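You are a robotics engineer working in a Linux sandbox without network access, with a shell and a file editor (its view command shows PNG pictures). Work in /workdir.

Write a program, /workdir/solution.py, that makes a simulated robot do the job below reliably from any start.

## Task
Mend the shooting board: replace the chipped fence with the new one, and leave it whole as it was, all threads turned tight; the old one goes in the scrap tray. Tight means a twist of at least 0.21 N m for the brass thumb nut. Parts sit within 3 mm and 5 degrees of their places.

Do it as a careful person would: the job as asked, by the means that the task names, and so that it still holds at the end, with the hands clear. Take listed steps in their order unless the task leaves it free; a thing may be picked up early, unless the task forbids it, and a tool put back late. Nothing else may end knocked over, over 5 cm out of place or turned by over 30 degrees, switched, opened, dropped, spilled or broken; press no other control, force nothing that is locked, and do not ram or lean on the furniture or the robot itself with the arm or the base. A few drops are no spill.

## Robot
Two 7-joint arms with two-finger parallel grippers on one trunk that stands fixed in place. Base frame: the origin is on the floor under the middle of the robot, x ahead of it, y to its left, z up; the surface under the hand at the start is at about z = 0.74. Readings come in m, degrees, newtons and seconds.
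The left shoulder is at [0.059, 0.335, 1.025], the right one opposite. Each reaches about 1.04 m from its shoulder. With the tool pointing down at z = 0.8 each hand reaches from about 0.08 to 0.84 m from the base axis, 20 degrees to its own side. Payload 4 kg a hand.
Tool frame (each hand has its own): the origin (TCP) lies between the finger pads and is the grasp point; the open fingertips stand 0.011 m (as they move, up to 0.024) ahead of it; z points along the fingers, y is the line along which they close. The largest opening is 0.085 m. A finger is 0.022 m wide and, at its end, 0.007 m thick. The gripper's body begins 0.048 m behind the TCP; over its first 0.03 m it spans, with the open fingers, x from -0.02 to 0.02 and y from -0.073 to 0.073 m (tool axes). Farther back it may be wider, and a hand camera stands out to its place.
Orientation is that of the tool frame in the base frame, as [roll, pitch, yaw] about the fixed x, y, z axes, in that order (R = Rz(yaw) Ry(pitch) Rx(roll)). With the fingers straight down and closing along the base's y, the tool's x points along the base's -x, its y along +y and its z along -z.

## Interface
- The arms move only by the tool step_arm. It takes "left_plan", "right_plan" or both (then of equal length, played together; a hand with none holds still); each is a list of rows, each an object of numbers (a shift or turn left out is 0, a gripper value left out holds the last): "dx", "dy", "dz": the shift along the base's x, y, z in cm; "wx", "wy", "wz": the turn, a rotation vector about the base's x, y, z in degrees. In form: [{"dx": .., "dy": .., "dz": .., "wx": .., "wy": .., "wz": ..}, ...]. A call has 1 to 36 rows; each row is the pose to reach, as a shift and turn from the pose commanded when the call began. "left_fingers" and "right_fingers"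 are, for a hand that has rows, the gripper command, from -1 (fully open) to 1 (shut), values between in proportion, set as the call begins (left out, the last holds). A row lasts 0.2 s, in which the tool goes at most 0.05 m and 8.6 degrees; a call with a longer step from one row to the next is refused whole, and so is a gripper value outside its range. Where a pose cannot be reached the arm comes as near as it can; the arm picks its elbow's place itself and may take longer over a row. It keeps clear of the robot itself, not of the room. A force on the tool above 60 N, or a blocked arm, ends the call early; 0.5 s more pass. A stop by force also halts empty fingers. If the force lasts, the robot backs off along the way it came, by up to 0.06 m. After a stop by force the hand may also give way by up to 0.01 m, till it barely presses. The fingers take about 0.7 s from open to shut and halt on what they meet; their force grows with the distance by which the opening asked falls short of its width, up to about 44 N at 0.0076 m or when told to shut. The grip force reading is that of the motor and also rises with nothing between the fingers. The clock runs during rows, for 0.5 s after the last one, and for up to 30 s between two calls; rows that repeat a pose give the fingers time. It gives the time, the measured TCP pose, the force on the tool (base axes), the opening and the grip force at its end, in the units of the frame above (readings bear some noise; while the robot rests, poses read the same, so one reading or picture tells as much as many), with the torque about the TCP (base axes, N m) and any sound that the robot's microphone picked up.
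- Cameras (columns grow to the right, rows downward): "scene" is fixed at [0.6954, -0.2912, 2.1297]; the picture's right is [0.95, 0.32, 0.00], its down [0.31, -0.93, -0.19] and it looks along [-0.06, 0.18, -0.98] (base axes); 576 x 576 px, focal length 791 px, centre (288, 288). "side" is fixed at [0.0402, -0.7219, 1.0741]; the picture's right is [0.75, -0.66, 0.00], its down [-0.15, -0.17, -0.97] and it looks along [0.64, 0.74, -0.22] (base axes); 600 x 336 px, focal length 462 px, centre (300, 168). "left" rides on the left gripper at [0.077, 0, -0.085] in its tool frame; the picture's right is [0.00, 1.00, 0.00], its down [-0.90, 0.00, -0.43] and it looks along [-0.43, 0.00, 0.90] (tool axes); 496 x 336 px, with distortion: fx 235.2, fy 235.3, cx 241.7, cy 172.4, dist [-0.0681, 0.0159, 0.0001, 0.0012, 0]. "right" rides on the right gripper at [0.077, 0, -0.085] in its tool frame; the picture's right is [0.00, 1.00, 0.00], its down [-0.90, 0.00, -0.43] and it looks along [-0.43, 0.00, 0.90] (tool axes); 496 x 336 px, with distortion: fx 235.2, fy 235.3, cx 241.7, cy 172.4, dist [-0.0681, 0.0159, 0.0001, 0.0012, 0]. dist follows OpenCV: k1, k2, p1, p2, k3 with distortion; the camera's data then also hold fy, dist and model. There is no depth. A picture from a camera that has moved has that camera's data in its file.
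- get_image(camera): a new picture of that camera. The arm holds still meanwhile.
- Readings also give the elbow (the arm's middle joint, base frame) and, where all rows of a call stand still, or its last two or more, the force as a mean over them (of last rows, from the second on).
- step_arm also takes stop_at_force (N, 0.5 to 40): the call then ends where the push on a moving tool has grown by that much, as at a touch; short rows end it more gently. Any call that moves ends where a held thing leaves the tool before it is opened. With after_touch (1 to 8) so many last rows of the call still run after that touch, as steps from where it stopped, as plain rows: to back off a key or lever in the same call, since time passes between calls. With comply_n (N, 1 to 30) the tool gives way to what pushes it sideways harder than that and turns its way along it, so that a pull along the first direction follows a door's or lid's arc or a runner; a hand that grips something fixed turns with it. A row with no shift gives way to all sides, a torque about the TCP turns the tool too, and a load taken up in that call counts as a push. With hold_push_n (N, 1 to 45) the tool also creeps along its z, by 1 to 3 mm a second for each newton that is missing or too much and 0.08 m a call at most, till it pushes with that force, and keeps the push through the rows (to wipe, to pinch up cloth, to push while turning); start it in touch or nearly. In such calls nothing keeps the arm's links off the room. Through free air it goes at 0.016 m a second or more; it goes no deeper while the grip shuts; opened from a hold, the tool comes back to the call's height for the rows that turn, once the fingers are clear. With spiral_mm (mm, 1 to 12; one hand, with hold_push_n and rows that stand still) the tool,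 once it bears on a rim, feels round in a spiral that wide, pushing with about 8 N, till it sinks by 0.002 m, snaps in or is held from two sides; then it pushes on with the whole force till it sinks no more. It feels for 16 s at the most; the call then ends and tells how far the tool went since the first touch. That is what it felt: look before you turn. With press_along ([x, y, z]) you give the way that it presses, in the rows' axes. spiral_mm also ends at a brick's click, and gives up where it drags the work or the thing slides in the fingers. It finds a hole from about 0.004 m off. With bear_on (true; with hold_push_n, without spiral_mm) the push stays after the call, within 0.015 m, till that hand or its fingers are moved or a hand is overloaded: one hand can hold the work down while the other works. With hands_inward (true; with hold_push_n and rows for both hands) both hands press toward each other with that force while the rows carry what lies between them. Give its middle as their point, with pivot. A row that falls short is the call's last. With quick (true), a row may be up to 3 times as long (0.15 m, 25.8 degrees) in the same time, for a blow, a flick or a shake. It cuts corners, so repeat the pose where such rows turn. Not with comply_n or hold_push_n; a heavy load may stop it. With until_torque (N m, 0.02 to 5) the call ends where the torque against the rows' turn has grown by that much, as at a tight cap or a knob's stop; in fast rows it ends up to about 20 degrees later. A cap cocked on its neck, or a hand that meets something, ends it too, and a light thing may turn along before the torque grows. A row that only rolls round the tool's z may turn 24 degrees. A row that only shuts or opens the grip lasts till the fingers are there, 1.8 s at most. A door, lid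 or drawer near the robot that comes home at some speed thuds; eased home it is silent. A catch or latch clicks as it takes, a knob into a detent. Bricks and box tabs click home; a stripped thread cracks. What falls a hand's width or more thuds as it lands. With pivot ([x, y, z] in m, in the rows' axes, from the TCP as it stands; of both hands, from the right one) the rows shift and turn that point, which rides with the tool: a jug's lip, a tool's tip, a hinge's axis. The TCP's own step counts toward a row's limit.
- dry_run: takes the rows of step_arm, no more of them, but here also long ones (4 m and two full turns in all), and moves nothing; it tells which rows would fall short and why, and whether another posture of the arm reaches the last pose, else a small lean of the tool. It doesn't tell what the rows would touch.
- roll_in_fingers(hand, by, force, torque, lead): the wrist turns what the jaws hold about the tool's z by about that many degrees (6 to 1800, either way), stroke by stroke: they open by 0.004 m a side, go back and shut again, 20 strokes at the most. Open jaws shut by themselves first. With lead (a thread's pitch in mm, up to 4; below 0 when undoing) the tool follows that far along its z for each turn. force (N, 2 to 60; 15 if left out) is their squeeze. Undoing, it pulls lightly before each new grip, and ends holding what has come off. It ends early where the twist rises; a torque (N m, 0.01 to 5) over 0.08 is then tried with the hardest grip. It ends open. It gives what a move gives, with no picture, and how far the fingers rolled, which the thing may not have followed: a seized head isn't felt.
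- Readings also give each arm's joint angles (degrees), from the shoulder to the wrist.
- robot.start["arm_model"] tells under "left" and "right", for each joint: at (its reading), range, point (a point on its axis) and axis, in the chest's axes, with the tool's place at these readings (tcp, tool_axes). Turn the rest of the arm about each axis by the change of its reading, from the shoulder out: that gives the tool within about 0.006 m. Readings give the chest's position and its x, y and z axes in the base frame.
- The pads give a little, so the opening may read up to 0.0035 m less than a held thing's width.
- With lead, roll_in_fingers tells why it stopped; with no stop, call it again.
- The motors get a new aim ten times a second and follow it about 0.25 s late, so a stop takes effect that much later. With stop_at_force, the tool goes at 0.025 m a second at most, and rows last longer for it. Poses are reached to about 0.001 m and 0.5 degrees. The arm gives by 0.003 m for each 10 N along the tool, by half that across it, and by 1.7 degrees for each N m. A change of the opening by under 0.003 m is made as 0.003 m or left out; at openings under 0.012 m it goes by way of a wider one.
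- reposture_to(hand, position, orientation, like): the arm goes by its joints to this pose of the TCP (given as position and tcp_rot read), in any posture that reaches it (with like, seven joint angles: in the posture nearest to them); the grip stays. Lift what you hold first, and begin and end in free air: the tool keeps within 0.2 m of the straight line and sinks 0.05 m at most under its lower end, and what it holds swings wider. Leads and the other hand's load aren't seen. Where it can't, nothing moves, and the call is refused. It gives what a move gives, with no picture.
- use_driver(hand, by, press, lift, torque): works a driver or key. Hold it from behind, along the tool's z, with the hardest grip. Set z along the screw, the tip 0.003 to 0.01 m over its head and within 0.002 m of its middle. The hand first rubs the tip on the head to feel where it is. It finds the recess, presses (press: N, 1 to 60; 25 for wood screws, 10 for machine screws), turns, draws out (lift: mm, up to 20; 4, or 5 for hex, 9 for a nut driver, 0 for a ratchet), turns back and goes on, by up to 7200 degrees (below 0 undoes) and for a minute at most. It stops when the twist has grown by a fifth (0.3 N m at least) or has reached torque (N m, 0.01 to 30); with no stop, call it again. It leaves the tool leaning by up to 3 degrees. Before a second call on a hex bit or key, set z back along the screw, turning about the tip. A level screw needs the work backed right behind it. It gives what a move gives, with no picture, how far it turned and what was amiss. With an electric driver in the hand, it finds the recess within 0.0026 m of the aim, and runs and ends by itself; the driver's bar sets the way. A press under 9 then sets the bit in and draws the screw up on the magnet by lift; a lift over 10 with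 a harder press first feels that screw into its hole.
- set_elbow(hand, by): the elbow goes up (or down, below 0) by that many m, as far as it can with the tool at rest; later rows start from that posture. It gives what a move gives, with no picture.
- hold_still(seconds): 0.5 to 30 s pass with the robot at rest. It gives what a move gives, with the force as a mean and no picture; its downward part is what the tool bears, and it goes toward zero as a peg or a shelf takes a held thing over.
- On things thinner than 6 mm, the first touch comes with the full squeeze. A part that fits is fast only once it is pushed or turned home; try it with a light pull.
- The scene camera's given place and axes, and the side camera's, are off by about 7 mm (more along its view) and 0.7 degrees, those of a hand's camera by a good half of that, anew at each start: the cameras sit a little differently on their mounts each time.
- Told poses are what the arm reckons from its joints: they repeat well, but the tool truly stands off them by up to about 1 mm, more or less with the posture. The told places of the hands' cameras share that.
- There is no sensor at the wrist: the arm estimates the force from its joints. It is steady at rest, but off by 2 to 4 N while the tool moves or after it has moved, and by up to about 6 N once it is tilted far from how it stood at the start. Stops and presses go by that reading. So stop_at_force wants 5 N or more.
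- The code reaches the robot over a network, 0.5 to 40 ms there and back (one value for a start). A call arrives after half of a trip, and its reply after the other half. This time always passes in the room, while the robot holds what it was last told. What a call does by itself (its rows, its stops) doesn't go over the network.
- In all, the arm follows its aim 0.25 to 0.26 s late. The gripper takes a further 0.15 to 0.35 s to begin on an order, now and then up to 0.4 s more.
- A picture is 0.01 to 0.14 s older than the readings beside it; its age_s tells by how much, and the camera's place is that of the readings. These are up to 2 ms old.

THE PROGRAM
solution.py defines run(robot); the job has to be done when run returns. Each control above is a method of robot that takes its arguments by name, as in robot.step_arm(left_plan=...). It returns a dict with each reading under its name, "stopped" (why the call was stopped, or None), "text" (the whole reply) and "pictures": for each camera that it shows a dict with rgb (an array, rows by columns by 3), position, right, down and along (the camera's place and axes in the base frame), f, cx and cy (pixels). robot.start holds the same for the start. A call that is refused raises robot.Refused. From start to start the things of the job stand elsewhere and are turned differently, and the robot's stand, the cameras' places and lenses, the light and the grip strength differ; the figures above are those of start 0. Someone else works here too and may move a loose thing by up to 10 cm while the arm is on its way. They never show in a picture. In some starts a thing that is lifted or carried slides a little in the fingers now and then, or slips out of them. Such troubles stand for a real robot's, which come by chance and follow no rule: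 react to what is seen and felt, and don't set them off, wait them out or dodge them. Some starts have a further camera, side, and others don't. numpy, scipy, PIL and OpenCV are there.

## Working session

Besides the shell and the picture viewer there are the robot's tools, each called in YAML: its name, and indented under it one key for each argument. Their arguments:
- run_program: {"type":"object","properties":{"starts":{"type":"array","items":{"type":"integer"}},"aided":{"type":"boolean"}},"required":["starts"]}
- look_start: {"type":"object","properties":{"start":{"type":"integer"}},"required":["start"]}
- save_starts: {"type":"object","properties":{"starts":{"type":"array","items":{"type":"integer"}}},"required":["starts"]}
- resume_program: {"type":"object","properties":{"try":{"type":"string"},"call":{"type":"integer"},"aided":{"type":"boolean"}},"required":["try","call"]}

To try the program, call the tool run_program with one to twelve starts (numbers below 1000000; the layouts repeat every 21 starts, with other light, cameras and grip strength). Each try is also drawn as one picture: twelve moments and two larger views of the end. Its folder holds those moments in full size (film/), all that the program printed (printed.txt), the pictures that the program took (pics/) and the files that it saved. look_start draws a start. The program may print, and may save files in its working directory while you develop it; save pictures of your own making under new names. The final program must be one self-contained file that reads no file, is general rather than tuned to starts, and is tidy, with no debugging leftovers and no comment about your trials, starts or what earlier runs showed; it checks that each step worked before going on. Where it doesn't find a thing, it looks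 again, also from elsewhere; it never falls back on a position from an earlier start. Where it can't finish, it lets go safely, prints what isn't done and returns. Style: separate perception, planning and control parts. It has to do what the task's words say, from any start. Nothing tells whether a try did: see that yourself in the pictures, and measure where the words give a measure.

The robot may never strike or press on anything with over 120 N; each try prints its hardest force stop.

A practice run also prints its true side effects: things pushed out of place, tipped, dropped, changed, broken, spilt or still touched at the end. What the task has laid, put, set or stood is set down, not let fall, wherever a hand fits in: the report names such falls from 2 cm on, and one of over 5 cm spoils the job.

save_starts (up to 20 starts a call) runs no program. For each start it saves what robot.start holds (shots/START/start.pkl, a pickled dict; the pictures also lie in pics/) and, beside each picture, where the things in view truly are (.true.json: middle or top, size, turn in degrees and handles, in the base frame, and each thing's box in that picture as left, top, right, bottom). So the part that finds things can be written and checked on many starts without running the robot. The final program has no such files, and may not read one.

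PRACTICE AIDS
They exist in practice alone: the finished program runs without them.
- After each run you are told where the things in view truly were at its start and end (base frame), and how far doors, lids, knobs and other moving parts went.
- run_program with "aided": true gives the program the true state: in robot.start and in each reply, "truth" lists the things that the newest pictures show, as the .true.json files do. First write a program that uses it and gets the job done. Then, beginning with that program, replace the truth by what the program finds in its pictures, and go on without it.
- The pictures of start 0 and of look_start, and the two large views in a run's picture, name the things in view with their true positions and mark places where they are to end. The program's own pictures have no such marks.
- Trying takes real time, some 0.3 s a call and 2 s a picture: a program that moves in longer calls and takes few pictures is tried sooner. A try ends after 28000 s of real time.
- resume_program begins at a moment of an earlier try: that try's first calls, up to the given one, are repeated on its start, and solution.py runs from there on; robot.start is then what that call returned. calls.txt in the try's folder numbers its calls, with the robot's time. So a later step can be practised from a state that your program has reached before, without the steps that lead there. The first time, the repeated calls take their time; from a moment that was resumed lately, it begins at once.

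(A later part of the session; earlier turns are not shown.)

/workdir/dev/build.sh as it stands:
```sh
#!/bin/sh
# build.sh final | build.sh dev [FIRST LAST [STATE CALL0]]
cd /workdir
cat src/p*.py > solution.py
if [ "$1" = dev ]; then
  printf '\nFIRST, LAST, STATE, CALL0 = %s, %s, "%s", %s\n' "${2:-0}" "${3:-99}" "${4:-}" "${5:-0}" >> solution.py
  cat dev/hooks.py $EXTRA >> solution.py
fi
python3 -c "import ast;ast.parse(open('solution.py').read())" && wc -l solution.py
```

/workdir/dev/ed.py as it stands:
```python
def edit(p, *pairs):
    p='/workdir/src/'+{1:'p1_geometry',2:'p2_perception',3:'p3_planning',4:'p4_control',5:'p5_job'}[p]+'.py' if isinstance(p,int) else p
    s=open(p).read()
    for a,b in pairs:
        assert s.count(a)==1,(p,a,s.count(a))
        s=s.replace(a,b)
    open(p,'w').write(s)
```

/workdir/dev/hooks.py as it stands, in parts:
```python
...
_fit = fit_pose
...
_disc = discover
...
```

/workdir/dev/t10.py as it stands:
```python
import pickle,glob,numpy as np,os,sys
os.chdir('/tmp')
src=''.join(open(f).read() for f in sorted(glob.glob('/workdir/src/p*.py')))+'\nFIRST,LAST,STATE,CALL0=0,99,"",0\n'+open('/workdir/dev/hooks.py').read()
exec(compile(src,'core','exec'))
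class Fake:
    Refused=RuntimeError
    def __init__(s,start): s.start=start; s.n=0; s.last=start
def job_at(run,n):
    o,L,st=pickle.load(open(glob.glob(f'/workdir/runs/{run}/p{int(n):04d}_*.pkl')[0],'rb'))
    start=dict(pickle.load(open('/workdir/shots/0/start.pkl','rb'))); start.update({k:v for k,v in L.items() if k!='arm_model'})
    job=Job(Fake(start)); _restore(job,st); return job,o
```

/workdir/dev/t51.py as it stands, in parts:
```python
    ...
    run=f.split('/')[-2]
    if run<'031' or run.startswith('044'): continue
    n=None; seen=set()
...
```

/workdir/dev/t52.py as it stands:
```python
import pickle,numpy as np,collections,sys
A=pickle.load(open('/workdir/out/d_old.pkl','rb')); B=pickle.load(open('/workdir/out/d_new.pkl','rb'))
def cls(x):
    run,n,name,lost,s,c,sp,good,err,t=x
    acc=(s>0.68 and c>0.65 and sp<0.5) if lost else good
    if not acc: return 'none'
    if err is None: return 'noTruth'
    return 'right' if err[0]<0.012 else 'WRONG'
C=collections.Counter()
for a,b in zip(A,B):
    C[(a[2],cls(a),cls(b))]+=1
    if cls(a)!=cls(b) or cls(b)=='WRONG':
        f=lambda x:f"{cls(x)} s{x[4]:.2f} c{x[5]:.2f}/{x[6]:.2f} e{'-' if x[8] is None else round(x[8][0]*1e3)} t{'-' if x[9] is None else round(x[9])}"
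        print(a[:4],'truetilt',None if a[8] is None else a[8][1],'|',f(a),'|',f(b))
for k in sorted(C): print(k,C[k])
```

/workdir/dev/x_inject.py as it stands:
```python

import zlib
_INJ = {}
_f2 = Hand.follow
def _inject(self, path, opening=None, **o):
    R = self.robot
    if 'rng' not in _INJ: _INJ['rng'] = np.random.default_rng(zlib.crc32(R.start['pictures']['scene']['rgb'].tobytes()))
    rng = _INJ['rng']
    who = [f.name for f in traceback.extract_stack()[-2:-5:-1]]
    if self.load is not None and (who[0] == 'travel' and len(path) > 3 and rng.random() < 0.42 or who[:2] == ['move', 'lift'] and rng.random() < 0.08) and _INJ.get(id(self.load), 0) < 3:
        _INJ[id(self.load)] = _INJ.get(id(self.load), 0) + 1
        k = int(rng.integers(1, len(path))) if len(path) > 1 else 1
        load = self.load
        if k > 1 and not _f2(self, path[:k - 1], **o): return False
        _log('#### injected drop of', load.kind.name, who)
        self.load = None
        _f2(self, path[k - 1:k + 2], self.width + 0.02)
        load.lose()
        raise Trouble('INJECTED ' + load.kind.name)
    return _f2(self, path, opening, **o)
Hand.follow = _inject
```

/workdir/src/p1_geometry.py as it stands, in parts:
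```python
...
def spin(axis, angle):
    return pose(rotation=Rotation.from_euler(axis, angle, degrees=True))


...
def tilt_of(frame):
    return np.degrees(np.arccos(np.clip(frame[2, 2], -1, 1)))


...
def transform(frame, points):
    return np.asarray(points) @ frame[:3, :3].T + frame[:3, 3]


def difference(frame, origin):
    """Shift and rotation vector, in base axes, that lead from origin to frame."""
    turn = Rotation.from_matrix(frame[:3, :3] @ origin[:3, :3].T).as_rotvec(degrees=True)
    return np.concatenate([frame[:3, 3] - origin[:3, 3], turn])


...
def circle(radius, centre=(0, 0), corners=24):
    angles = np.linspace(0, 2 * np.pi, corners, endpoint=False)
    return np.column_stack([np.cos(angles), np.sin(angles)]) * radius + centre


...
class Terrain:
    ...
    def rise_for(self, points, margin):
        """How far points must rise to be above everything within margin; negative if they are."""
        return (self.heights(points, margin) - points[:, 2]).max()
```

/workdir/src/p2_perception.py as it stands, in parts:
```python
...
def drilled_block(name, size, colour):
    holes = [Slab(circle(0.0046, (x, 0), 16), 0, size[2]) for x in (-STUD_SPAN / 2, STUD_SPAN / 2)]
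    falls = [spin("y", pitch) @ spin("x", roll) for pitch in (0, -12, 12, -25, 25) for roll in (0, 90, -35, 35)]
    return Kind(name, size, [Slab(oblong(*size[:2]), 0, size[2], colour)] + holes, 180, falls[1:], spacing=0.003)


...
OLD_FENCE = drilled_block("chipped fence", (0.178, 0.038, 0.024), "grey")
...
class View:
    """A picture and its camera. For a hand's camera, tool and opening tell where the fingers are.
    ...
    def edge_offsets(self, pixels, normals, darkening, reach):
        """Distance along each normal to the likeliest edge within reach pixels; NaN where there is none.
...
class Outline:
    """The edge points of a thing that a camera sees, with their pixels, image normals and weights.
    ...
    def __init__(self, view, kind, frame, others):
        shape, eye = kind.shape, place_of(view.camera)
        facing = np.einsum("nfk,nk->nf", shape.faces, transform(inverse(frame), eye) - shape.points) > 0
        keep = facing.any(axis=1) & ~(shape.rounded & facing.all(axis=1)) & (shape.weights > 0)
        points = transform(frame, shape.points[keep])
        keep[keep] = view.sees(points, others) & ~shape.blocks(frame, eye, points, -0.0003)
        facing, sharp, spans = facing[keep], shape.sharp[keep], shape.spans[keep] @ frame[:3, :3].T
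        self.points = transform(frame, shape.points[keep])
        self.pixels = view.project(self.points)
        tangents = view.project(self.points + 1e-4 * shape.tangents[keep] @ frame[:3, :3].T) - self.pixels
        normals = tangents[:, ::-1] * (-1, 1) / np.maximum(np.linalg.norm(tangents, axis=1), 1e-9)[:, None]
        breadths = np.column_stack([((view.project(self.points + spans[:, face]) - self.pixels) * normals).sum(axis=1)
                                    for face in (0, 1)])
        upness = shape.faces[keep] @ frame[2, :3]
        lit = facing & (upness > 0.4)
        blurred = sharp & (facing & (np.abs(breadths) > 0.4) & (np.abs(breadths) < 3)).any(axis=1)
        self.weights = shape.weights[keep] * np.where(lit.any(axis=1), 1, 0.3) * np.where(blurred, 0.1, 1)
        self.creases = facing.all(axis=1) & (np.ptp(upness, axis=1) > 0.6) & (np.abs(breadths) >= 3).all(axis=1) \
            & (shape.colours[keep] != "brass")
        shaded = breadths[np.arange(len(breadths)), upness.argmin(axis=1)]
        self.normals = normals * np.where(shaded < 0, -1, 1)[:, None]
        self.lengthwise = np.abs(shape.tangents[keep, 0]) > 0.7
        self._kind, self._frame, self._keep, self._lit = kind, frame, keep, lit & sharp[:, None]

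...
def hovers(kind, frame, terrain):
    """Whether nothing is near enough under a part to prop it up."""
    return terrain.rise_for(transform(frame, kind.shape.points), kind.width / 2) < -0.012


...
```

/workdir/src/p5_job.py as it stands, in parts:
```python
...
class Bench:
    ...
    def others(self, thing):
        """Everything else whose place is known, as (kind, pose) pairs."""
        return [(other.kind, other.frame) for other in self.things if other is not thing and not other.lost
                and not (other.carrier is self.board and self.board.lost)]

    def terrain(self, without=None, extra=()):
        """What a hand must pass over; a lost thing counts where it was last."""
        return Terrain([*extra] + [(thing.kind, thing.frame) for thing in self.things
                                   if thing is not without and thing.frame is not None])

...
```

View /workdir/out/a.png

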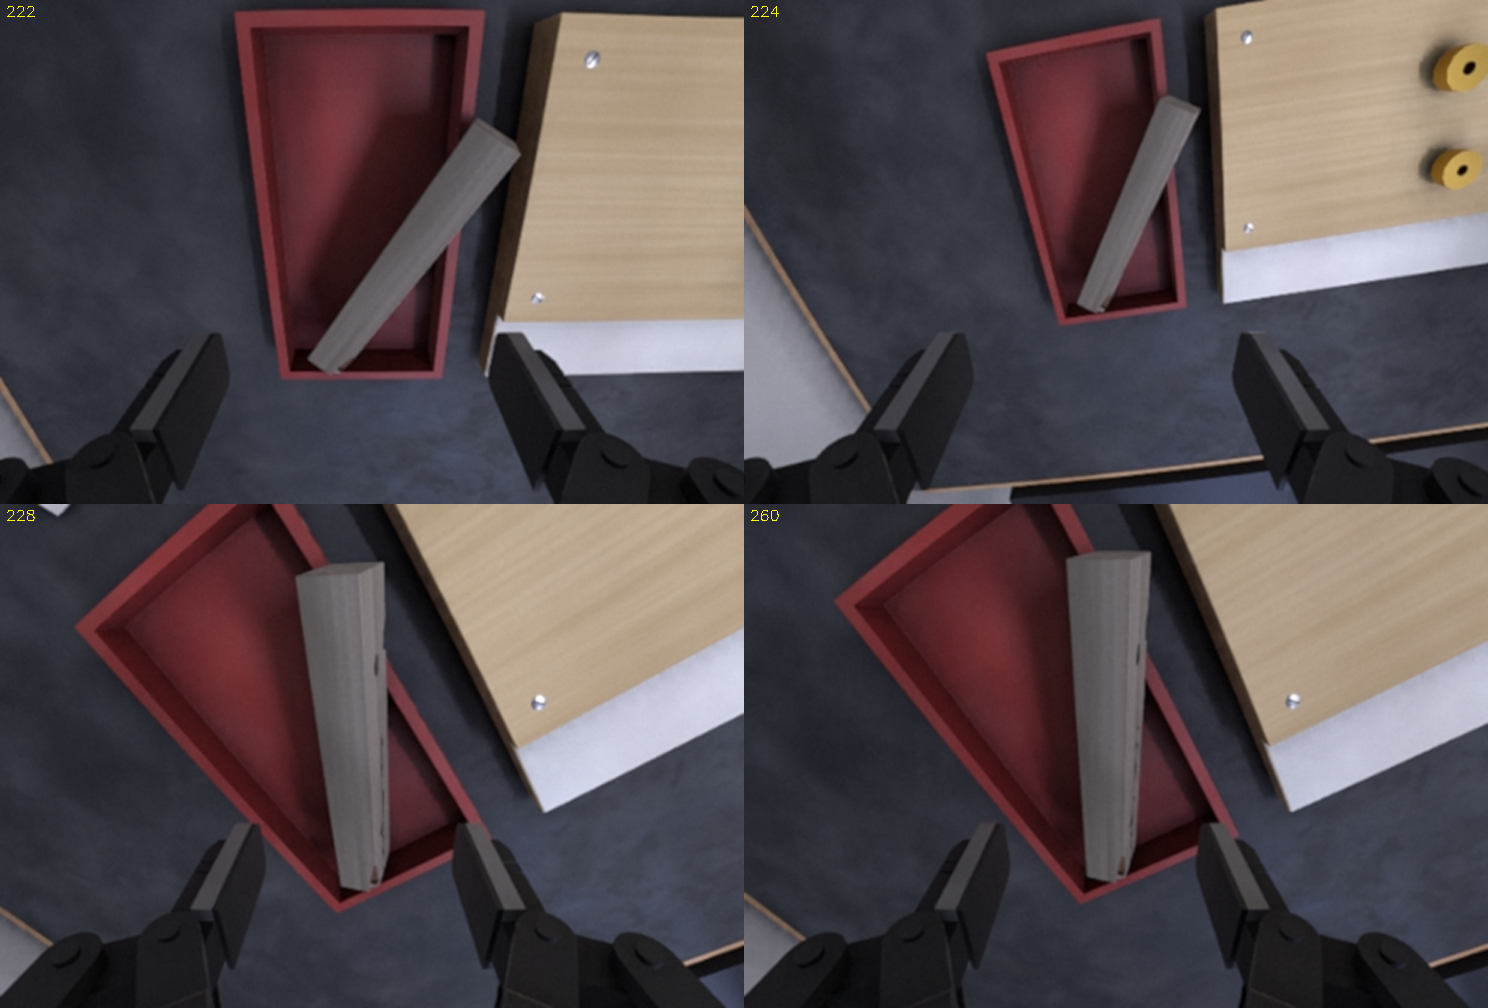

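```bash
cd /workdir; cat > dev/t54.py <<'EOF'
exec(open('/workdir/dev/t10.py').read())
import time
def falls(rolls,pitches=(0,-12,12,-25,25)): return [spin("y",p)@spin("x",r) for p in pitches for r in rolls][1:]
for name,F in (('now',falls((0,90,-35,35))),('30',falls((0,90,-30,30,-60,60))),('70',falls((0,90,-35,35,-70,70))),('22',falls((0,90,-22,22,-45,45,-68,68)))):
    OLD_FENCE.falls=F; line=[]; t=time.time()
    for n in (224,226,228,230,232,234,236,244,246,248,250,260,262):
        job,o=job_at('045_start144',n); h=job.left.hand; b=job.bench
        view=View(o['pictures']['left'],h.mount,h.frame,h.opening,None)
        fit=_disc(view,OLD_FENCE,b.others(b.old))
        line.append(f"{fit.support:.2f}/{np.linalg.norm(transform(fit.frame,OLD_FENCE.middle)-(0.579,0.225,0.782))*1e3:.0f}/{tilt_of(fit.frame):.0f}")
    print(name,' '.join(line),round(time.time()-t))
EOF
python3 dev/t54.py
```

```text
now 0.59/22/82 0.70/21/82 0.50/13/88 0.69/26/87 0.64/34/84 0.73/31/41 0.47/11/13 0.66/26/88 0.58/6/84 0.64/15/40 0.51/23/90 0.75/11/88 0.50/20/88 30
30 0.88/0/73 0.70/21/82 0.50/13/88 0.69/26/87 0.64/34/84 0.73/30/41 0.67/13/64 0.66/26/88 0.58/6/84 0.67/31/41 0.67/14/64 0.75/11/88 0.50/20/88 38
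70 0.88/1/74 0.70/21/82 0.62/0/75 0.73/12/72 0.57/17/90 0.73/31/41 0.69/12/66 0.66/26/88 0.57/17/90 0.92/34/72 0.62/19/68 0.57/1/75 0.52/11/71 39
22 0.88/0/74 0.70/21/82 0.62/0/75 0.70/16/71 0.64/34/84 0.50/20/90 0.69/15/68 0.66/26/88 0.67/12/70 0.59/5/77 0.69/15/65 0.75/11/88 0.50/20/88 49
```

```bash
cd /workdir; cat > dev/t55.py <<'EOF'
exec(open('/workdir/dev/t10.py').read())
def falls(rolls,pitches=(0,-12,12,-25,25)): return [spin("y",p)@spin("x",r) for p in pitches for r in rolls][1:]
OLD_FENCE.falls=falls((0,90,-22,22,-45,45,-68,68))
job,o=job_at('045_start144',224); h=job.left.hand; b=job.bench
view=View(o['pictures']['left'],h.mount,h.frame,h.opening,None)
true=_disc(view,OLD_FENCE,b.others(b.old)).frame
print(true.round(3), Rotation.from_matrix(true[:3,:3]).as_euler('xyz',degrees=True)); pickle.dump(true,open('/workdir/out/true144.pkl','wb'))
tiles=[]
for n in (224,226,228,230,232,234,236,244,246,248,250,260,262):
    job,o=job_at('045_start144',n); h=job.left.hand; b=job.bench; others=b.others(b.old)
    pic=o['pictures']['left']; view=View(pic,h.mount,h.frame,h.opening,None)
    fit=_fit(view,OLD_FENCE,true,(0.008,0.008,0.008,6,6,6),others)
    print(n,f"s{fit.support:.2f} l{fit.lengthwise_support:.2f} c{fit.colour:.2f}/{fit.spill:.2f}",(difference(fit.frame,true)*_MM).round(1))
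    if n in (226,228,230,260):
        ol=Outline(view,OLD_FENCE,fit.frame,others)
        off=view.edge_offsets(ol.pixels,ol.normals,ol.creases,2); on=np.isfinite(off)&(np.abs(np.nan_to_num(off))<0.9)
        S=4; im=cv2.resize(pic['rgb'][...,::-1].copy(),None,fx=S,fy=S,interpolation=cv2.INTER_CUBIC)
        for p,k,l,w in zip(ol.pixels,on,ol.lengthwise,ol.weights):
            cv2.circle(im,tuple(np.rint((p+0.5)*S-0.5).astype(int)),3 if w>0.5 else 1,((0,255,0) if l else (255,255,0)) if k else ((0,0,255) if l else (255,0,255)),-1)
        c=(ol.pixels.mean(axis=0)*S).astype(int); x0=max(0,c[0]-220); y0=max(0,c[1]-480)
        t=np.zeros((1000,440,3),np.uint8); q=im[y0:y0+1000,x0:x0+440]; t[:q.shape[0],:q.shape[1]]=q; tiles.append(t)
cv2.imwrite('/workdir/out/a.png',np.hstack(tiles))
EOF
python3 dev/t55.py
```

```text
[[-0.861  0.001 -0.509  0.585]
 [ 0.481 -0.327 -0.813  0.235]
 [-0.168 -0.945  0.281  0.779]
 [ 0.     0.     0.     1.   ]] [-73.44387979   9.64929381 150.8035307 ]
224 s0.89 l0.96 c0.99/0.01 [ 0.1  0.1  0.3  0.2 -0.2  0.1]
226 s0.57 l0.57 c1.00/0.00 [ 0.3  0.8 -0.9  2.3 -0.3  0.3]
228 s0.61 l0.61 c0.99/0.02 [ 0.  -0.1  0.2  1.3 -0.5  0.1]
230 s0.60 l0.91 c0.99/0.00 [ 3.7 -1.4 17.9  1.2 -8.3  0.9]
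232 s0.57 l0.57 c1.00/0.00 [ 0.6  1.2 -1.2  2.4 -0.3  0.3]
234 s0.57 l0.57 c1.00/0.00 [ 1.5  0.9 -1.1  2.3 -1.8 -0.1]
236 s0.63 l0.63 c0.92/0.00 [ 0.9  4.2 -6.1 -1.9  3.8  0.7]
244 s0.59 l0.92 c0.98/0.00 [ 3.8 -1.2 17.5  1.3 -8.2  0.9]
246 s0.58 l0.58 c1.00/0.00 [ 0.5  1.  -1.2  2.2 -0.5  0.3]
248 s0.58 l0.58 c1.00/0.00 [ 1.2  0.6 -1.3  2.1 -1.4 -0. ]
250 s0.64 l0.64 c0.92/0.00 [ 0.9  4.  -5.5 -2.   3.5  0.4]
260 s0.40 l0.88 c0.90/0.00 [ 0.   0.2 12.6  4.4 -3.6  0.8]
262 s0.33 l0.85 c0.93/0.01 [ 0.3  0.1  7.5  3.3 -2.9  0.6]
```

View /workdir/out/a.png

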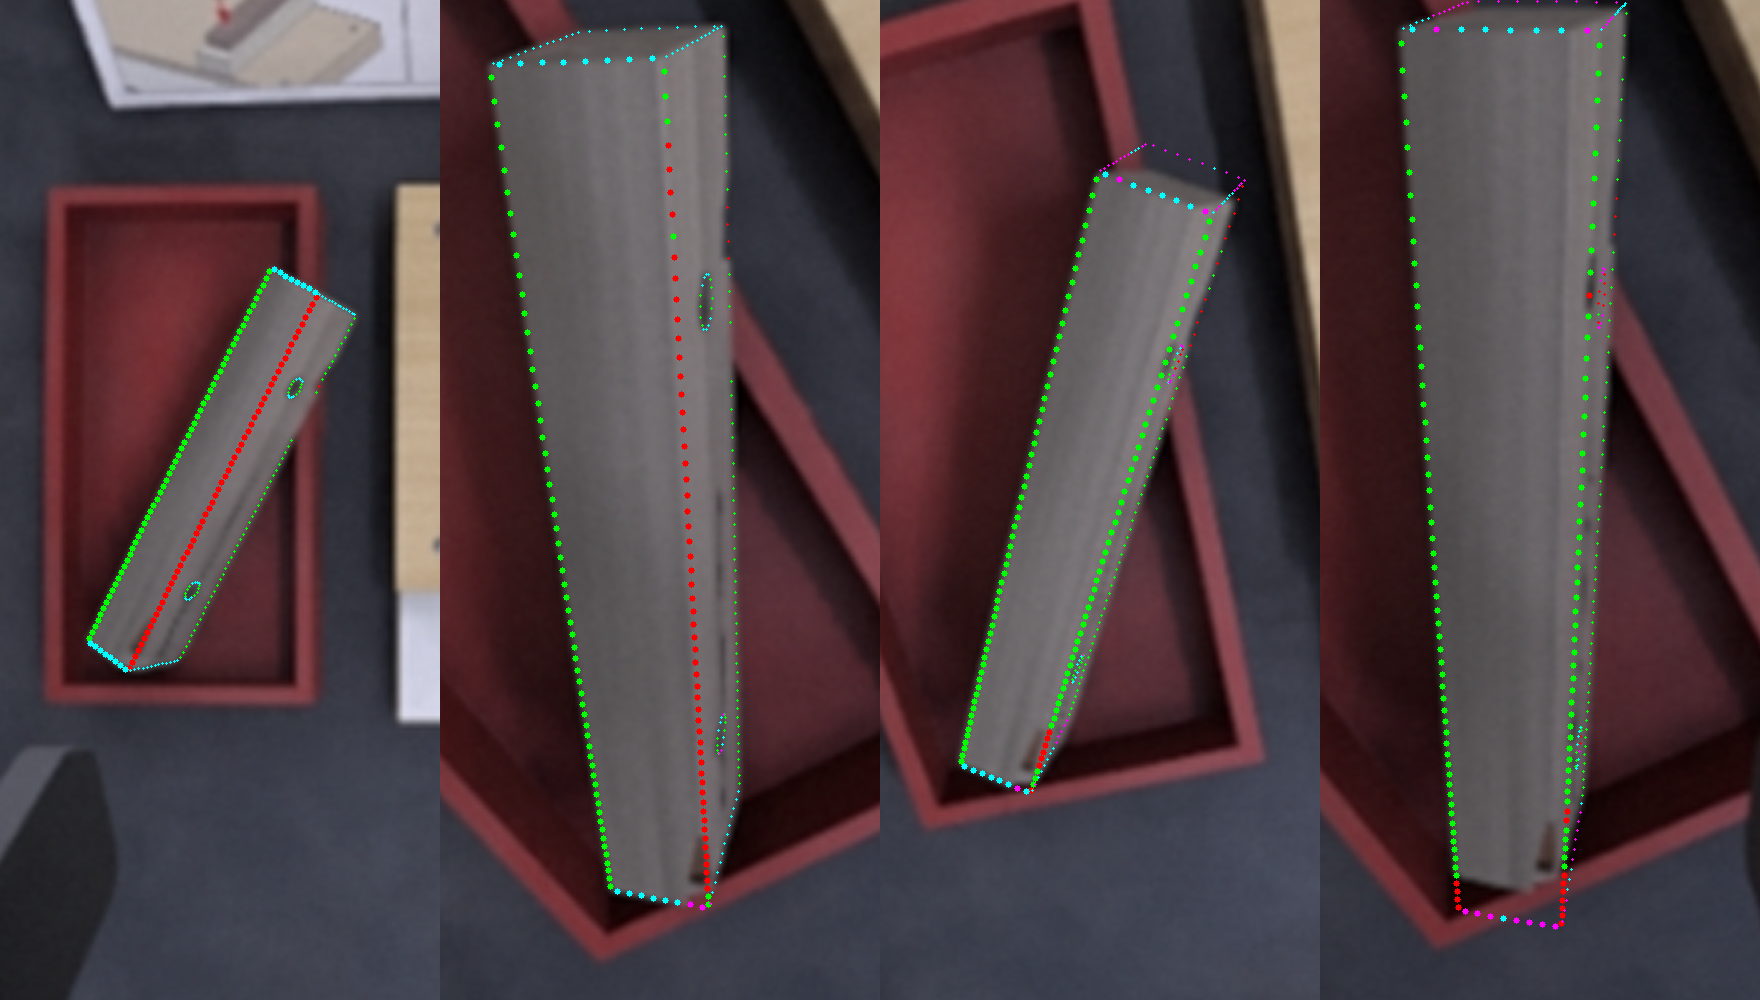

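```bash
cd /workdir; cp -r src old/src_045; python3 - <<'EOF'
exec(open('/workdir/dev/ed.py').read())
edit(2,
('''        self.weights = shape.weights[keep] * np.where(lit.any(axis=1), 1, 0.3) * np.where(blurred, 0.1, 1)
        self.creases = facing.all(axis=1) & (np.ptp(upness, axis=1) > 0.6) & (np.abs(breadths) >= 3).all(axis=1) \\
            & (shape.colours[keep] != "brass")
''','''        inner = sharp & facing.all(axis=1) & (shape.colours[keep] != "brass")
        faint = inner & (np.ptp(upness, axis=1) < 0.75)    # both faces may be lit alike
        self.weights = shape.weights[keep] * np.where(lit.any(axis=1), 1, 0.3) * np.where(blurred | faint, 0.1, 1)
        self.creases = inner & ~faint & (np.abs(breadths) >= 3).all(axis=1)
'''),
('''    falls = [spin("y", pitch) @ spin("x", roll) for pitch in (0, -12, 12, -25, 25) for roll in (0, 90, -35, 35)]
''','''    falls = [spin("y", pitch) @ spin("x", roll)
             for pitch in (0, -12, 12, -25, 25) for roll in (0, 90, -22, 22, -45, 45, -68, 68)]
'''),
('''    """Whether nothing is near enough under a part to prop it up."""
    return terrain.rise_for(transform(frame, kind.shape.points), kind.width / 2) < -0.012
''','''    """Whether either half of a part has nothing near enough under it to prop it up."""
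    points, front = transform(frame, kind.shape.points), kind.shape.points[:, 0] > 0
    return min(terrain.rise_for(points[half], kind.width / 2) for half in (front, ~front)) < -0.012
'''))
EOF
cat > dev/t54.py <<'EOF'
exec(open('/workdir/dev/t10.py').read())
import time
line=[]; t=time.time()
for n in (224,226,228,230,232,234,236,244,246,248,250,260,262):
    job,o=job_at('045_start144',n); h=job.left.hand; b=job.bench
    view=View(o['pictures']['left'],h.mount,h.frame,h.opening,None)
    fit=_disc(view,OLD_FENCE,b.others(b.old))
    line.append(f"{fit.support:.2f}/{np.linalg.norm(transform(fit.frame,OLD_FENCE.middle)-(0.579,0.225,0.782))*1e3:.0f}/{tilt_of(fit.frame):.0f}")
print(' '.join(line),round(time.time()-t))
EOF
python3 dev/t54.py;  python3 dev/t55.py
```

```text
0.90/0/74 0.97/2/75 0.89/0/75 0.90/1/74 0.96/3/75 0.95/5/75 0.84/16/69 0.90/1/74 0.97/2/76 0.72/18/71 0.92/19/70 0.86/1/75 0.76/0/74 48
[[-0.861  0.003 -0.509  0.585]
 [ 0.481 -0.324 -0.815  0.235]
 [-0.167 -0.946  0.278  0.779]
 [ 0.     0.     0.     1.   ]] [-73.64098344   9.63389017 150.80516453]
224 s0.90 l0.97 c0.99/0.01 [ 0.1  0.1  0.1  0.2 -0.2  0.1]
226 s0.97 l0.97 c1.00/0.00 [ 0.3  0.8 -1.1  2.1 -0.1  0.3]
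228 s0.89 l0.95 c0.99/0.02 [-0.1 -0.1 -0.1  1.  -0.3  0.1]
230 s0.90 l0.99 c0.99/0.00 [ 0.   0.  -0.9  0.8  0.2  0. ]
232 s0.95 l0.95 c1.00/0.00 [ 0.6  1.2 -1.4  2.2 -0.1  0.3]
234 s0.95 l0.95 c1.00/0.00 [ 1.6  0.9 -1.5  1.9 -1.7 -0.2]
236 s0.81 l0.93 c0.98/0.00 [ 0.8  3.9 -4.1  2.   0.8  0.9]
244 s0.89 l0.98 c1.00/0.00 [ 0.1  0.2 -1.   0.8  0.1  0. ]
246 s0.97 l0.97 c1.00/0.00 [ 0.5  1.  -1.5  2.  -0.2  0.3]
248 s0.93 l0.93 c1.00/0.00 [ 1.2  0.6 -1.3  1.9 -1.3 -0.1]
250 s0.93 l0.93 c0.97/0.00 [ 0.8  3.9 -3.7  2.1  0.6  0.9]
260 s0.86 l0.93 c0.99/0.00 [ 0.4 -0.3  0.   1.  -0.3  0.1]
262 s0.75 l0.97 c0.98/0.01 [ 0.1 -0.1 -0.3  0.7  0.1  0. ]
```

```bash
cd /workdir; cp out/d_new.pkl out/d_045.pkl; cp -r src old/src_046; sed -i "s/run.startswith('044')/run>='044'/" dev/t51.py; (OMP_NUM_THREADS=1 nohup python3 dev/t51.py /workdir/old/src_046 /workdir/out/d_new.pkl > out/t51.log 2>&1 &) ; grep -n "====" runs/045_start144/log.txt | head -20; ls runs/045_start144/state*; sed -n 215,224p runs/045_start144/calls.txt | cut -c1-150
```

```text
1:==== find the board, the scrap tray and the new fence at call 0 t=0 real=0
24:==== take off the near nut at call 16 t=38 real=28
88:==== take off the near nut at call 75 t=190 real=205
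97:==== take off the far nut at call 79 t=195 real=215
165:==== take off the clamping bar at call 141 t=343 real=467
189:==== take off the chipped fence at call 158 t=366 real=502
208:==== take off the chipped fence at call 172 t=393 real=539
219:==== lay the chipped fence in the scrap tray at call 176 t=399 real=546
257:==== lay the chipped fence in the scrap tray at call 201 t=441 real=603
290:==== lay the chipped fence in the scrap tray at call 219 t=462 real=627
340:==== lay the chipped fence in the scrap tray at call 239 t=501 real=679
373:==== lay the chipped fence in the scrap tray at call 253 t=526 real=709
454:==== lay the chipped fence in the scrap tray at call 282 t=581 real=803
506:==== lay the chipped fence in the scrap tray at call 302 t=619 real=872
551:==== lay the chipped fence in the scrap tray at call 320 t=654 real=929
584:==== lay the chipped fence in the scrap tray at call 334 t=681 real=968
660:==== lay the chipped fence in the scrap tray at call 362 t=736 real=1053
691:==== other at call 374 t=754 real=1088
runs/045_start144/state0000.pkl
runs/045_start144/state0016.pkl
runs/045_start144/state0075.pkl
runs/045_start144/state0079.pkl
runs/045_start144/state0141.pkl
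runs/045_start144/state0158.pkl
runs/045_start144/state0172.pkl
runs/045_start144/state0176.pkl
runs/045_start144/state0201.pkl
runs/045_start144/state0219.pkl
runs/045_start144/state0239.pkl
runs/045_start144/state0253.pkl
runs/045_start144/state0282.pkl
runs/045_start144/state0302.pkl
runs/045_start144/state0320.pkl
runs/045_start144/state0334.pkl
runs/045_start144/state0362.pkl
runs/045_start144/state0374.pkl
215 456.8 s step_arm
216 456.9 s get_image
217 458.1 s step_arm
218 460.9 s step_arm
219 461.9 s step_arm
220 462.8 s step_arm
221 465.1 s step_arm
222 465.1 s get_image
223 466.8 s step_arm
224 466.8 s get_image
```

```bash
cd /workdir; dev/build.sh dev 5 6 /workdir/runs/045_start144/state0219.pkl 219
```

```text
1897 solution.py
```

resume_program:
  try: "045_start144"
  call: 219
  aided: true

```text
start 144: the program ran to its end; ended at 530 s after 45 calls; force stops 0; side effects: none; picture: runs/046_start144/film.png
truly, at the start (base frame, m): new fence middle [0.575, -0.316, 0.752], turned 35.0 degrees; clamping bar middle [0.62, -0.085, 0.803], turned -90.0 degrees; brass thumb nut middle [0.57, -0.085, 0.818], turned -90.0 degrees; brass thumb nut middle [0.67, -0.085, 0.818], turned -90.0 degrees; chipped fence middle [0.62, -0.085, 0.784], turned -90.0 degrees; scrap tray top [0.595, 0.247, 0.746], turned -90.0 degrees; scrap tray middle [0.595, 0.247, 0.756], turned -90.0 degrees; shooting board middle [0.59, -0.015, 0.781], turned -90.0 degrees
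truly, at the end (base frame, m): new fence middle [0.575, -0.316, 0.752], turned 35.0 degrees; clamping bar middle [0.621, -0.151, 0.779], turned -90.0 degrees; brass thumb nut middle [0.578, -0.028, 0.78], turned -45.0 degrees; brass thumb nut middle [0.649, -0.015, 0.78], turned -35.0 degrees; chipped fence middle [0.596, 0.248, 0.758], turned 90.0 degrees; scrap tray top [0.595, 0.247, 0.746], turned -90.0 degrees; scrap tray middle [0.595, 0.247, 0.756], turned -90.0 degrees
The board is mended.
sim 530.0 calls 264 real 520
```

```bash
cd /workdir; for i in $(seq 56); do pgrep -f t51.py >/dev/null || break; sleep 10; done; cat out/t51.log; cp out/d_045.pkl out/d_old.pkl; python3 dev/t52.py
```

```text
587
('032_start62', 520, 'thumb nut', False) truetilt 90 | right s0.76 c0.68/0.00 e1 t90 | none s0.32 c0.75/0.00 e7 t0
('032_start66', 436, 'thumb nut', False) truetilt 90 | right s0.82 c0.55/0.00 e1 t90 | none s0.39 c0.82/0.00 e7 t180
('032_start66', 467, 'thumb nut', False) truetilt 90 | right s0.86 c0.50/0.00 e2 t90 | none s0.19 c0.89/0.21 e58 t46
('032_start67', 494, 'thumb nut', False) truetilt 90 | right s0.93 c0.68/0.00 e2 t90 | none s0.48 c0.71/0.00 e8 t0
('032_start69', 406, 'thumb nut', False) truetilt 90 | WRONG s0.68 c1.00/0.00 e15 t4 | WRONG s0.68 c1.00/0.00 e15 t4
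('032_start69', 408, 'thumb nut', False) truetilt 90 | right s0.75 c0.73/0.00 e1 t90 | none s0.55 c0.75/0.00 e10 t5
('032_start71', 406, 'thumb nut', False) truetilt 90 | right s0.96 c0.64/0.00 e2 t90 | none s0.36 c0.75/0.08 e5 t90
('032_start72', 73, 'thumb nut', True) truetilt 58 | WRONG s1.00 c1.00/0.00 e41 t53 | WRONG s1.00 c1.00/0.00 e41 t53
('032_start72', 77, 'thumb nut', True) truetilt 58 | WRONG s0.94 c0.97/0.00 e15 t56 | WRONG s0.94 c0.97/0.00 e15 t56
('032_start72', 100, 'thumb nut', True) truetilt 58 | WRONG s0.98 c0.94/0.00 e12 t55 | WRONG s0.98 c0.94/0.00 e12 t55
('032_start72', 403, 'new fence', False) truetilt 180 | WRONG s0.68 c1.00/0.50 e652 t90 | WRONG s0.66 c1.00/0.50 e611 t90
('032_start73', 80, 'thumb nut', True) truetilt 180 | WRONG s0.86 c1.00/0.00 e38 t14 | WRONG s0.86 c1.00/0.00 e38 t14
('032_start73', 431, 'thumb nut', False) truetilt 90 | right s0.91 c0.68/0.00 e2 t90 | none s0.53 c0.63/0.00 e3 t46
('033_start75', 209, 'chipped fence', False) truetilt 0 | WRONG s0.72 c0.94/0.00 e13 t1 | WRONG s0.72 c0.94/0.00 e13 t1
('033_start76', 207, 'chipped fence', False) truetilt 0 | WRONG s0.72 c1.00/0.00 e219 t47 | none s0.59 c1.00/0.00 e4 t2
('034_start87', 422, 'clamping bar', True) truetilt 180 | WRONG s0.98 c1.00/0.00 e31 t6 | WRONG s0.98 c1.00/0.00 e31 t6
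('034_start88', 14, 'new fence', True) truetilt 0 | WRONG s0.95 c1.00/0.00 e12 t11 | right s0.98 c1.00/0.00 e12 t8
('034_start88', 155, 'clamping bar', True) truetilt 0 | none s0.53 c0.73/0.28 e5 t0 | right s0.81 c0.84/0.02 e9 t31
('034_start89', 139, 'clamping bar', True) truetilt 0 | none s0.80 c0.48/0.04 e7 t25 | right s0.78 c0.82/0.02 e9 t29
('034_start89', 168, 'clamping bar', True) truetilt 8 | WRONG s0.88 c1.00/0.00 e43 t0 | WRONG s0.88 c1.00/0.00 e43 t0
('034_start90', 434, 'clamping bar', True) truetilt 180 | WRONG s0.93 c1.00/0.00 e36 t0 | WRONG s0.93 c1.00/0.00 e36 t0
('034_start93', 524, 'thumb nut', True) truetilt 90 | right s0.91 c0.89/0.00 e2 t90 | none s0.72 c0.65/0.00 e3 t46
('034_start93', 541, 'thumb nut', False) truetilt 0 | WRONG s0.74 c0.67/0.00 e23 t7 | WRONG s0.74 c0.67/0.00 e23 t7
('034_start97', 266, 'new fence', True) truetilt 90 | WRONG s0.86 c0.96/0.07 e15 t85 | WRONG s0.87 c0.96/0.07 e15 t85
('038_start80', 162, 'clamping bar', True) truetilt 180 | none s0.14 c0.99/0.09 e3 t0 | right s0.87 c1.00/0.09 e2 t0
('040_start126', 172, 'thumb nut', False) truetilt 90 | right s0.76 c0.95/0.00 e1 t90 | none s0.38 c0.71/0.00 e6 t0
('040_start126', 174, 'thumb nut', False) truetilt 90 | right s0.79 c0.77/0.00 e1 t90 | none s0.47 c0.93/0.00 e6 t180
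('041_start88', 14, 'new fence', True) truetilt 0 | WRONG s0.93 c1.00/0.00 e14 t10 | WRONG s0.94 c1.00/0.00 e13 t10
('041_start88', 262, 'new fence', False) truetilt 0 | WRONG s0.90 c1.00/0.00 e18 t0 | WRONG s0.90 c1.00/0.00 e18 t0
('041_start93', 363, 'clamping bar', True) truetilt 0 | none s0.15 c0.97/0.00 e3 t0 | right s0.86 c1.00/0.00 e2 t0
('042_start88', 14, 'new fence', True) truetilt 0 | WRONG s0.94 c1.00/0.00 e13 t11 | WRONG s0.97 c1.00/0.00 e13 t11
('042_start93', 97, 'thumb nut', False) truetilt 90 | right s0.77 c0.64/0.00 e2 t90 | none s0.54 c0.61/0.00 e3 t46
('chipped fence', 'WRONG', 'WRONG') 1
('chipped fence', 'WRONG', 'none') 1
('chipped fence', 'right', 'right') 88
('clamping bar', 'WRONG', 'WRONG') 3
('clamping bar', 'none', 'right') 4
('clamping bar', 'right', 'right') 70
('new fence', 'WRONG', 'WRONG') 5
('new fence', 'WRONG', 'right') 1
('new fence', 'none', 'none') 5
('new fence', 'right', 'right') 118
('thumb nut', 'WRONG', 'WRONG') 6
('thumb nut', 'none', 'none') 106
('thumb nut', 'right', 'none') 11
('thumb nut', 'right', 'right') 168
```

```bash
cd /workdir; python3 - <<'EOF'
exec(open('/workdir/dev/ed.py').read())
edit(2,
('''    """Whether either half of a part has nothing near enough under it to prop it up."""
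    points, front = transform(frame, kind.shape.points), kind.shape.points[:, 0] > 0
    return min(terrain.rise_for(points[half], kind.width / 2) for half in (front, ~front)) < -0.012
''','''    """Whether a part, from its middle to either end, has nothing near enough under it to prop it up."""
    points, along, margin = transform(frame, kind.shape.points), kind.shape.points[:, 0], kind.width / 2
    return min(terrain.rise_for(points[side * along > -margin], margin) for side in (-1, 1)) < -0.012
'''))
EOF
rm -rf old/src_046; cp -r src old/src_046; sed -i "s/run>='044'/run=='044_start146' or run>='046'/" dev/t51.py
(OMP_NUM_THREADS=1 nohup python3 dev/t51.py /workdir/old/src_046 /workdir/out/d_new.pkl > out/t51.log 2>&1 &); OMP_NUM_THREADS=1 python3 dev/t54.py; OMP_NUM_THREADS=1 python3 dev/t51.py /workdir/old/src_045 /workdir/out/d_old.pkl
```

```text
0.90/0/74 0.97/2/75 0.89/0/75 0.90/1/74 0.96/3/75 0.95/5/75 0.84/16/69 0.90/1/74 0.97/2/76 0.72/18/71 0.92/19/70 0.86/1/75 0.76/0/74 46
Still running in the background as job /tmp/bash_jobs.1000/f2f27807dd65 (pid 15536).
```

```bash
cd /workdir; for i in $(seq 56); do pgrep -f t51.py >/dev/null || break; sleep 10; done; cat out/t51.log; python3 dev/t52.py
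```

```text
717
('032_start69', 406, 'thumb nut', False) truetilt 90 | WRONG s0.68 c1.00/0.00 e15 t4 | WRONG s0.68 c1.00/0.00 e15 t4
('032_start72', 73, 'thumb nut', True) truetilt 58 | WRONG s1.00 c1.00/0.00 e41 t53 | WRONG s1.00 c1.00/0.00 e41 t53
('032_start72', 77, 'thumb nut', True) truetilt 58 | WRONG s0.94 c0.97/0.00 e15 t56 | WRONG s0.94 c0.97/0.00 e15 t56
('032_start72', 100, 'thumb nut', True) truetilt 58 | WRONG s0.98 c0.94/0.00 e12 t55 | WRONG s0.98 c0.94/0.00 e12 t55
('032_start72', 403, 'new fence', False) truetilt 180 | WRONG s0.68 c1.00/0.50 e652 t90 | WRONG s0.66 c1.00/0.50 e611 t90
('032_start73', 80, 'thumb nut', True) truetilt 180 | WRONG s0.86 c1.00/0.00 e38 t14 | WRONG s0.86 c1.00/0.00 e38 t14
('033_start75', 209, 'chipped fence', False) truetilt 0 | WRONG s0.72 c0.94/0.00 e13 t1 | WRONG s0.72 c0.94/0.00 e13 t1
('033_start76', 207, 'chipped fence', False) truetilt 0 | WRONG s0.72 c1.00/0.00 e219 t47 | none s0.59 c1.00/0.00 e4 t2
('034_start87', 422, 'clamping bar', True) truetilt 180 | WRONG s0.98 c1.00/0.00 e31 t6 | WRONG s0.98 c1.00/0.00 e31 t6
('034_start88', 14, 'new fence', True) truetilt 0 | WRONG s0.95 c1.00/0.00 e12 t11 | right s0.98 c1.00/0.00 e12 t8
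('034_start88', 155, 'clamping bar', True) truetilt 0 | none s0.53 c0.73/0.28 e5 t0 | right s0.81 c0.84/0.02 e9 t31
('034_start89', 139, 'clamping bar', True) truetilt 0 | WRONG s0.72 c0.67/0.02 e35 t3 | right s0.78 c0.82/0.02 e9 t29
('034_start89', 168, 'clamping bar', True) truetilt 8 | WRONG s0.88 c1.00/0.00 e43 t0 | WRONG s0.88 c1.00/0.00 e43 t0
('034_start90', 434, 'clamping bar', True) truetilt 180 | WRONG s0.93 c1.00/0.00 e36 t0 | WRONG s0.93 c1.00/0.00 e36 t0
('034_start93', 541, 'thumb nut', False) truetilt 0 | WRONG s0.74 c0.67/0.00 e23 t7 | WRONG s0.74 c0.67/0.00 e23 t7
('034_start97', 266, 'new fence', True) truetilt 90 | WRONG s0.86 c0.96/0.07 e15 t85 | WRONG s0.87 c0.96/0.07 e15 t85
('038_start80', 162, 'clamping bar', True) truetilt 180 | none s0.14 c0.99/0.09 e3 t0 | right s0.87 c1.00/0.09 e2 t0
('041_start88', 14, 'new fence', True) truetilt 0 | WRONG s0.93 c1.00/0.00 e14 t10 | WRONG s0.94 c1.00/0.00 e13 t10
('041_start88', 262, 'new fence', False) truetilt 0 | WRONG s0.90 c1.00/0.00 e18 t0 | WRONG s0.90 c1.00/0.00 e18 t0
('041_start93', 363, 'clamping bar', True) truetilt 0 | none s0.15 c0.97/0.00 e3 t0 | right s0.86 c1.00/0.00 e2 t0
('042_start88', 14, 'new fence', True) truetilt 0 | WRONG s0.94 c1.00/0.00 e13 t11 | WRONG s0.97 c1.00/0.00 e13 t11
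('045_start144', 224, 'chipped fence', True) truetilt 74 | none s0.59 c0.93/0.05 e22 t82 | right s0.90 c0.99/0.01 e0 t74
('045_start144', 226, 'chipped fence', True) truetilt 74 | WRONG s0.70 c1.00/0.03 e21 t82 | right s0.97 c1.00/0.00 e2 t75
('045_start144', 228, 'chipped fence', False) truetilt 74 | none s0.50 c0.87/0.09 e13 t88 | right s0.89 c0.99/0.00 e0 t75
('045_start144', 230, 'chipped fence', True) truetilt 74 | WRONG s0.69 c1.00/0.11 e26 t87 | right s0.90 c0.99/0.00 e1 t74
('045_start144', 232, 'chipped fence', True) truetilt 74 | none s0.64 c0.91/0.01 e34 t84 | right s0.96 c1.00/0.00 e3 t75
('045_start144', 234, 'chipped fence', True) truetilt 74 | WRONG s0.73 c1.00/0.01 e31 t41 | right s0.95 c1.00/0.00 e5 t75
('045_start144', 236, 'chipped fence', True) truetilt 74 | none s0.47 c0.96/0.00 e11 t13 | WRONG s0.84 c0.93/0.00 e16 t69
('045_start144', 244, 'chipped fence', True) truetilt 74 | none s0.66 c0.99/0.08 e26 t88 | right s0.90 c1.00/0.00 e1 t74
('045_start144', 246, 'chipped fence', True) truetilt 74 | none s0.58 c1.00/0.00 e6 t84 | right s0.97 c1.00/0.00 e2 t76
('045_start144', 248, 'chipped fence', True) truetilt 74 | none s0.64 c0.88/0.01 e15 t40 | WRONG s0.72 c1.00/0.00 e18 t71
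('045_start144', 250, 'chipped fence', True) truetilt 74 | none s0.51 c0.98/0.00 e23 t90 | WRONG s0.92 c0.96/0.00 e19 t70
('045_start144', 258, 'chipped fence', True) truetilt 74 | WRONG s0.71 c0.99/0.08 e26 t88 | right s0.89 c0.99/0.00 e1 t74
('045_start144', 262, 'chipped fence', False) truetilt 74 | none s0.57 c0.87/0.20 e15 t90 | right s0.66 c0.97/0.00 e4 t74
('045_start144', 264, 'chipped fence', True) truetilt 74 | none s0.66 c0.95/0.03 e7 t87 | right s0.85 c0.99/0.00 e6 t73
('045_start144', 266, 'chipped fence', True) truetilt 74 | WRONG s0.74 c0.93/0.04 e24 t85 | right s0.97 c1.00/0.00 e7 t74
('045_start144', 268, 'chipped fence', False) truetilt 74 | WRONG s0.64 c1.00/0.40 e18 t90 | right s0.91 c0.99/0.00 e1 t75
('045_start144', 270, 'chipped fence', False) truetilt 74 | WRONG s0.62 c0.89/0.12 e18 t88 | right s0.75 c0.98/0.03 e1 t74
('045_start144', 272, 'chipped fence', False) truetilt 74 | none s0.56 c0.99/0.42 e18 t90 | right s0.83 c0.99/0.01 e1 t75
('045_start144', 274, 'chipped fence', True) truetilt 74 | none s0.56 c0.97/0.03 e25 t89 | right s0.84 c0.99/0.00 e1 t74
('045_start144', 276, 'chipped fence', True) truetilt 74 | none s0.56 c1.00/0.00 e19 t90 | right s0.97 c1.00/0.00 e3 t75
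('045_start144', 278, 'chipped fence', True) truetilt 74 | WRONG s0.72 c1.00/0.01 e27 t40 | right s0.94 c0.99/0.00 e5 t75
('045_start144', 280, 'chipped fence', False) truetilt 74 | none s0.53 c0.87/0.17 e14 t89 | right s0.88 c0.99/0.00 e1 t75
('045_start144', 287, 'chipped fence', True) truetilt 74 | WRONG s0.81 c0.99/0.44 e18 t90 | right s0.90 c0.99/0.00 e1 t75
('045_start144', 291, 'chipped fence', False) truetilt 74 | none s0.56 c0.77/0.11 e33 t86 | right s0.87 c0.99/0.03 e1 t75
('045_start144', 293, 'chipped fence', True) truetilt 74 | none s0.54 c0.98/0.02 e24 t88 | right s0.89 c0.99/0.00 e0 t74
('045_start144', 295, 'chipped fence', True) truetilt 74 | none s0.56 c0.99/0.01 e6 t84 | right s0.97 c1.00/0.00 e7 t74
('045_start144', 297, 'chipped fence', True) truetilt 74 | none s0.64 c0.87/0.01 e14 t39 | right s0.95 c0.99/0.00 e5 t75
('045_start144', 299, 'chipped fence', True) truetilt 74 | none s0.50 c0.99/0.00 e23 t90 | WRONG s0.83 c0.94/0.00 e17 t69
('045_start144', 307, 'chipped fence', True) truetilt 74 | WRONG s0.74 c1.00/0.08 e23 t89 | right s0.87 c1.00/0.00 e0 t74
('045_start144', 309, 'chipped fence', False) truetilt 74 | none s0.44 c0.93/0.00 e10 t90 | right s0.87 c0.99/0.01 e1 t75
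('045_start144', 311, 'chipped fence', True) truetilt 74 | none s0.66 c0.97/0.06 e24 t89 | right s0.89 c0.99/0.00 e1 t74
('045_start144', 313, 'chipped fence', True) truetilt 74 | none s0.58 c1.00/0.00 e6 t84 | right s0.97 c0.99/0.00 e3 t75
('045_start144', 315, 'chipped fence', True) truetilt 74 | WRONG s0.79 c1.00/0.00 e30 t80 | WRONG s0.73 c1.00/0.00 e21 t69
('045_start144', 317, 'chipped fence', True) truetilt 74 | none s0.51 c0.96/0.00 e23 t90 | WRONG s0.83 c0.91/0.00 e17 t69
('045_start144', 325, 'chipped fence', True) truetilt 74 | none s0.53 c0.98/0.01 e25 t90 | right s0.88 c0.99/0.00 e1 t74
('045_start144', 327, 'chipped fence', True) truetilt 74 | none s0.58 c0.99/0.00 e6 t84 | right s0.97 c1.00/0.00 e3 t75
('045_start144', 329, 'chipped fence', True) truetilt 74 | none s0.62 c1.00/0.01 e27 t40 | right s0.94 c1.00/0.00 e5 t75
('045_start144', 331, 'chipped fence', True) truetilt 74 | none s0.50 c0.98/0.00 e22 t90 | WRONG s0.92 c0.93/0.00 e16 t69
('045_start144', 339, 'chipped fence', True) truetilt 74 | WRONG s0.71 c0.99/0.06 e24 t89 | right s0.88 c0.99/0.00 e0 t74
('045_start144', 341, 'chipped fence', False) truetilt 74 | WRONG s0.62 c0.99/0.40 e18 t90 | right s0.84 c0.99/0.00 e0 t75
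('045_start144', 343, 'chipped fence', False) truetilt 74 | WRONG s0.62 c0.93/0.01 e18 t85 | WRONG s0.70 c0.99/0.00 e15 t73
('045_start144', 345, 'chipped fence', False) truetilt 74 | none s0.48 c0.93/0.01 e17 t87 | right s0.91 c0.99/0.00 e0 t75
('045_start144', 347, 'chipped fence', True) truetilt 74 | none s0.64 c0.91/0.02 e16 t87 | right s0.82 c0.99/0.00 e1 t74
('045_start144', 349, 'chipped fence', True) truetilt 74 | WRONG s0.75 c0.99/0.03 e18 t83 | right s0.96 c1.00/0.00 e8 t74
('045_start144', 351, 'chipped fence', False) truetilt 74 | none s0.41 c0.90/0.03 e10 t89 | right s0.88 c0.99/0.02 e0 t75
('045_start144', 353, 'chipped fence', True) truetilt 74 | none s0.68 c0.99/0.10 e25 t88 | right s0.90 c1.00/0.00 e1 t74
('045_start144', 355, 'chipped fence', True) truetilt 74 | none s0.57 c1.00/0.00 e6 t84 | right s0.97 c1.00/0.00 e2 t75
('045_start144', 357, 'chipped fence', True) truetilt 74 | none s0.65 c0.97/0.11 e28 t40 | right s0.95 c1.00/0.00 e5 t75
('045_start144', 359, 'chipped fence', True) truetilt 74 | none s0.48 c0.99/0.00 e11 t87 | WRONG s0.93 c0.93/0.00 e16 t70
('045_start144', 367, 'chipped fence', True) truetilt 74 | none s0.58 c0.97/0.04 e26 t87 | right s0.95 c0.99/0.00 e1 t74
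('045_start144', 369, 'chipped fence', True) truetilt 74 | none s0.57 c0.99/0.00 e6 t84 | right s0.97 c1.00/0.00 e3 t75
('045_start144', 371, 'chipped fence', True) truetilt 74 | none s0.59 c1.00/0.01 e29 t41 | right s0.94 c1.00/0.00 e5 t75
('045_start144', 373, 'chipped fence', True) truetilt 74 | none s0.51 c0.98/0.00 e23 t90 | WRONG s0.92 c0.93/0.00 e16 t69
('chipped fence', 'WRONG', 'WRONG') 3
('chipped fence', 'WRONG', 'none') 1
('chipped fence', 'WRONG', 'right') 13
('chipped fence', 'none', 'WRONG') 8
('chipped fence', 'none', 'right') 30
('chipped fence', 'right', 'right') 116
('clamping bar', 'WRONG', 'WRONG') 3
('clamping bar', 'WRONG', 'right') 1
('clamping bar', 'none', 'right') 3
('clamping bar', 'right', 'right') 81
('new fence', 'WRONG', 'WRONG') 5
('new fence', 'WRONG', 'right') 1
('new fence', 'none', 'none') 5
('new fence', 'right', 'right') 129
('thumb nut', 'WRONG', 'WRONG') 6
('thumb nut', 'none', 'none') 106
('thumb nut', 'right', 'right') 206
```

```bash
cd /workdir; EXTRA=dev/x_inject.py dev/build.sh dev
```

```text
1918 solution.py
```

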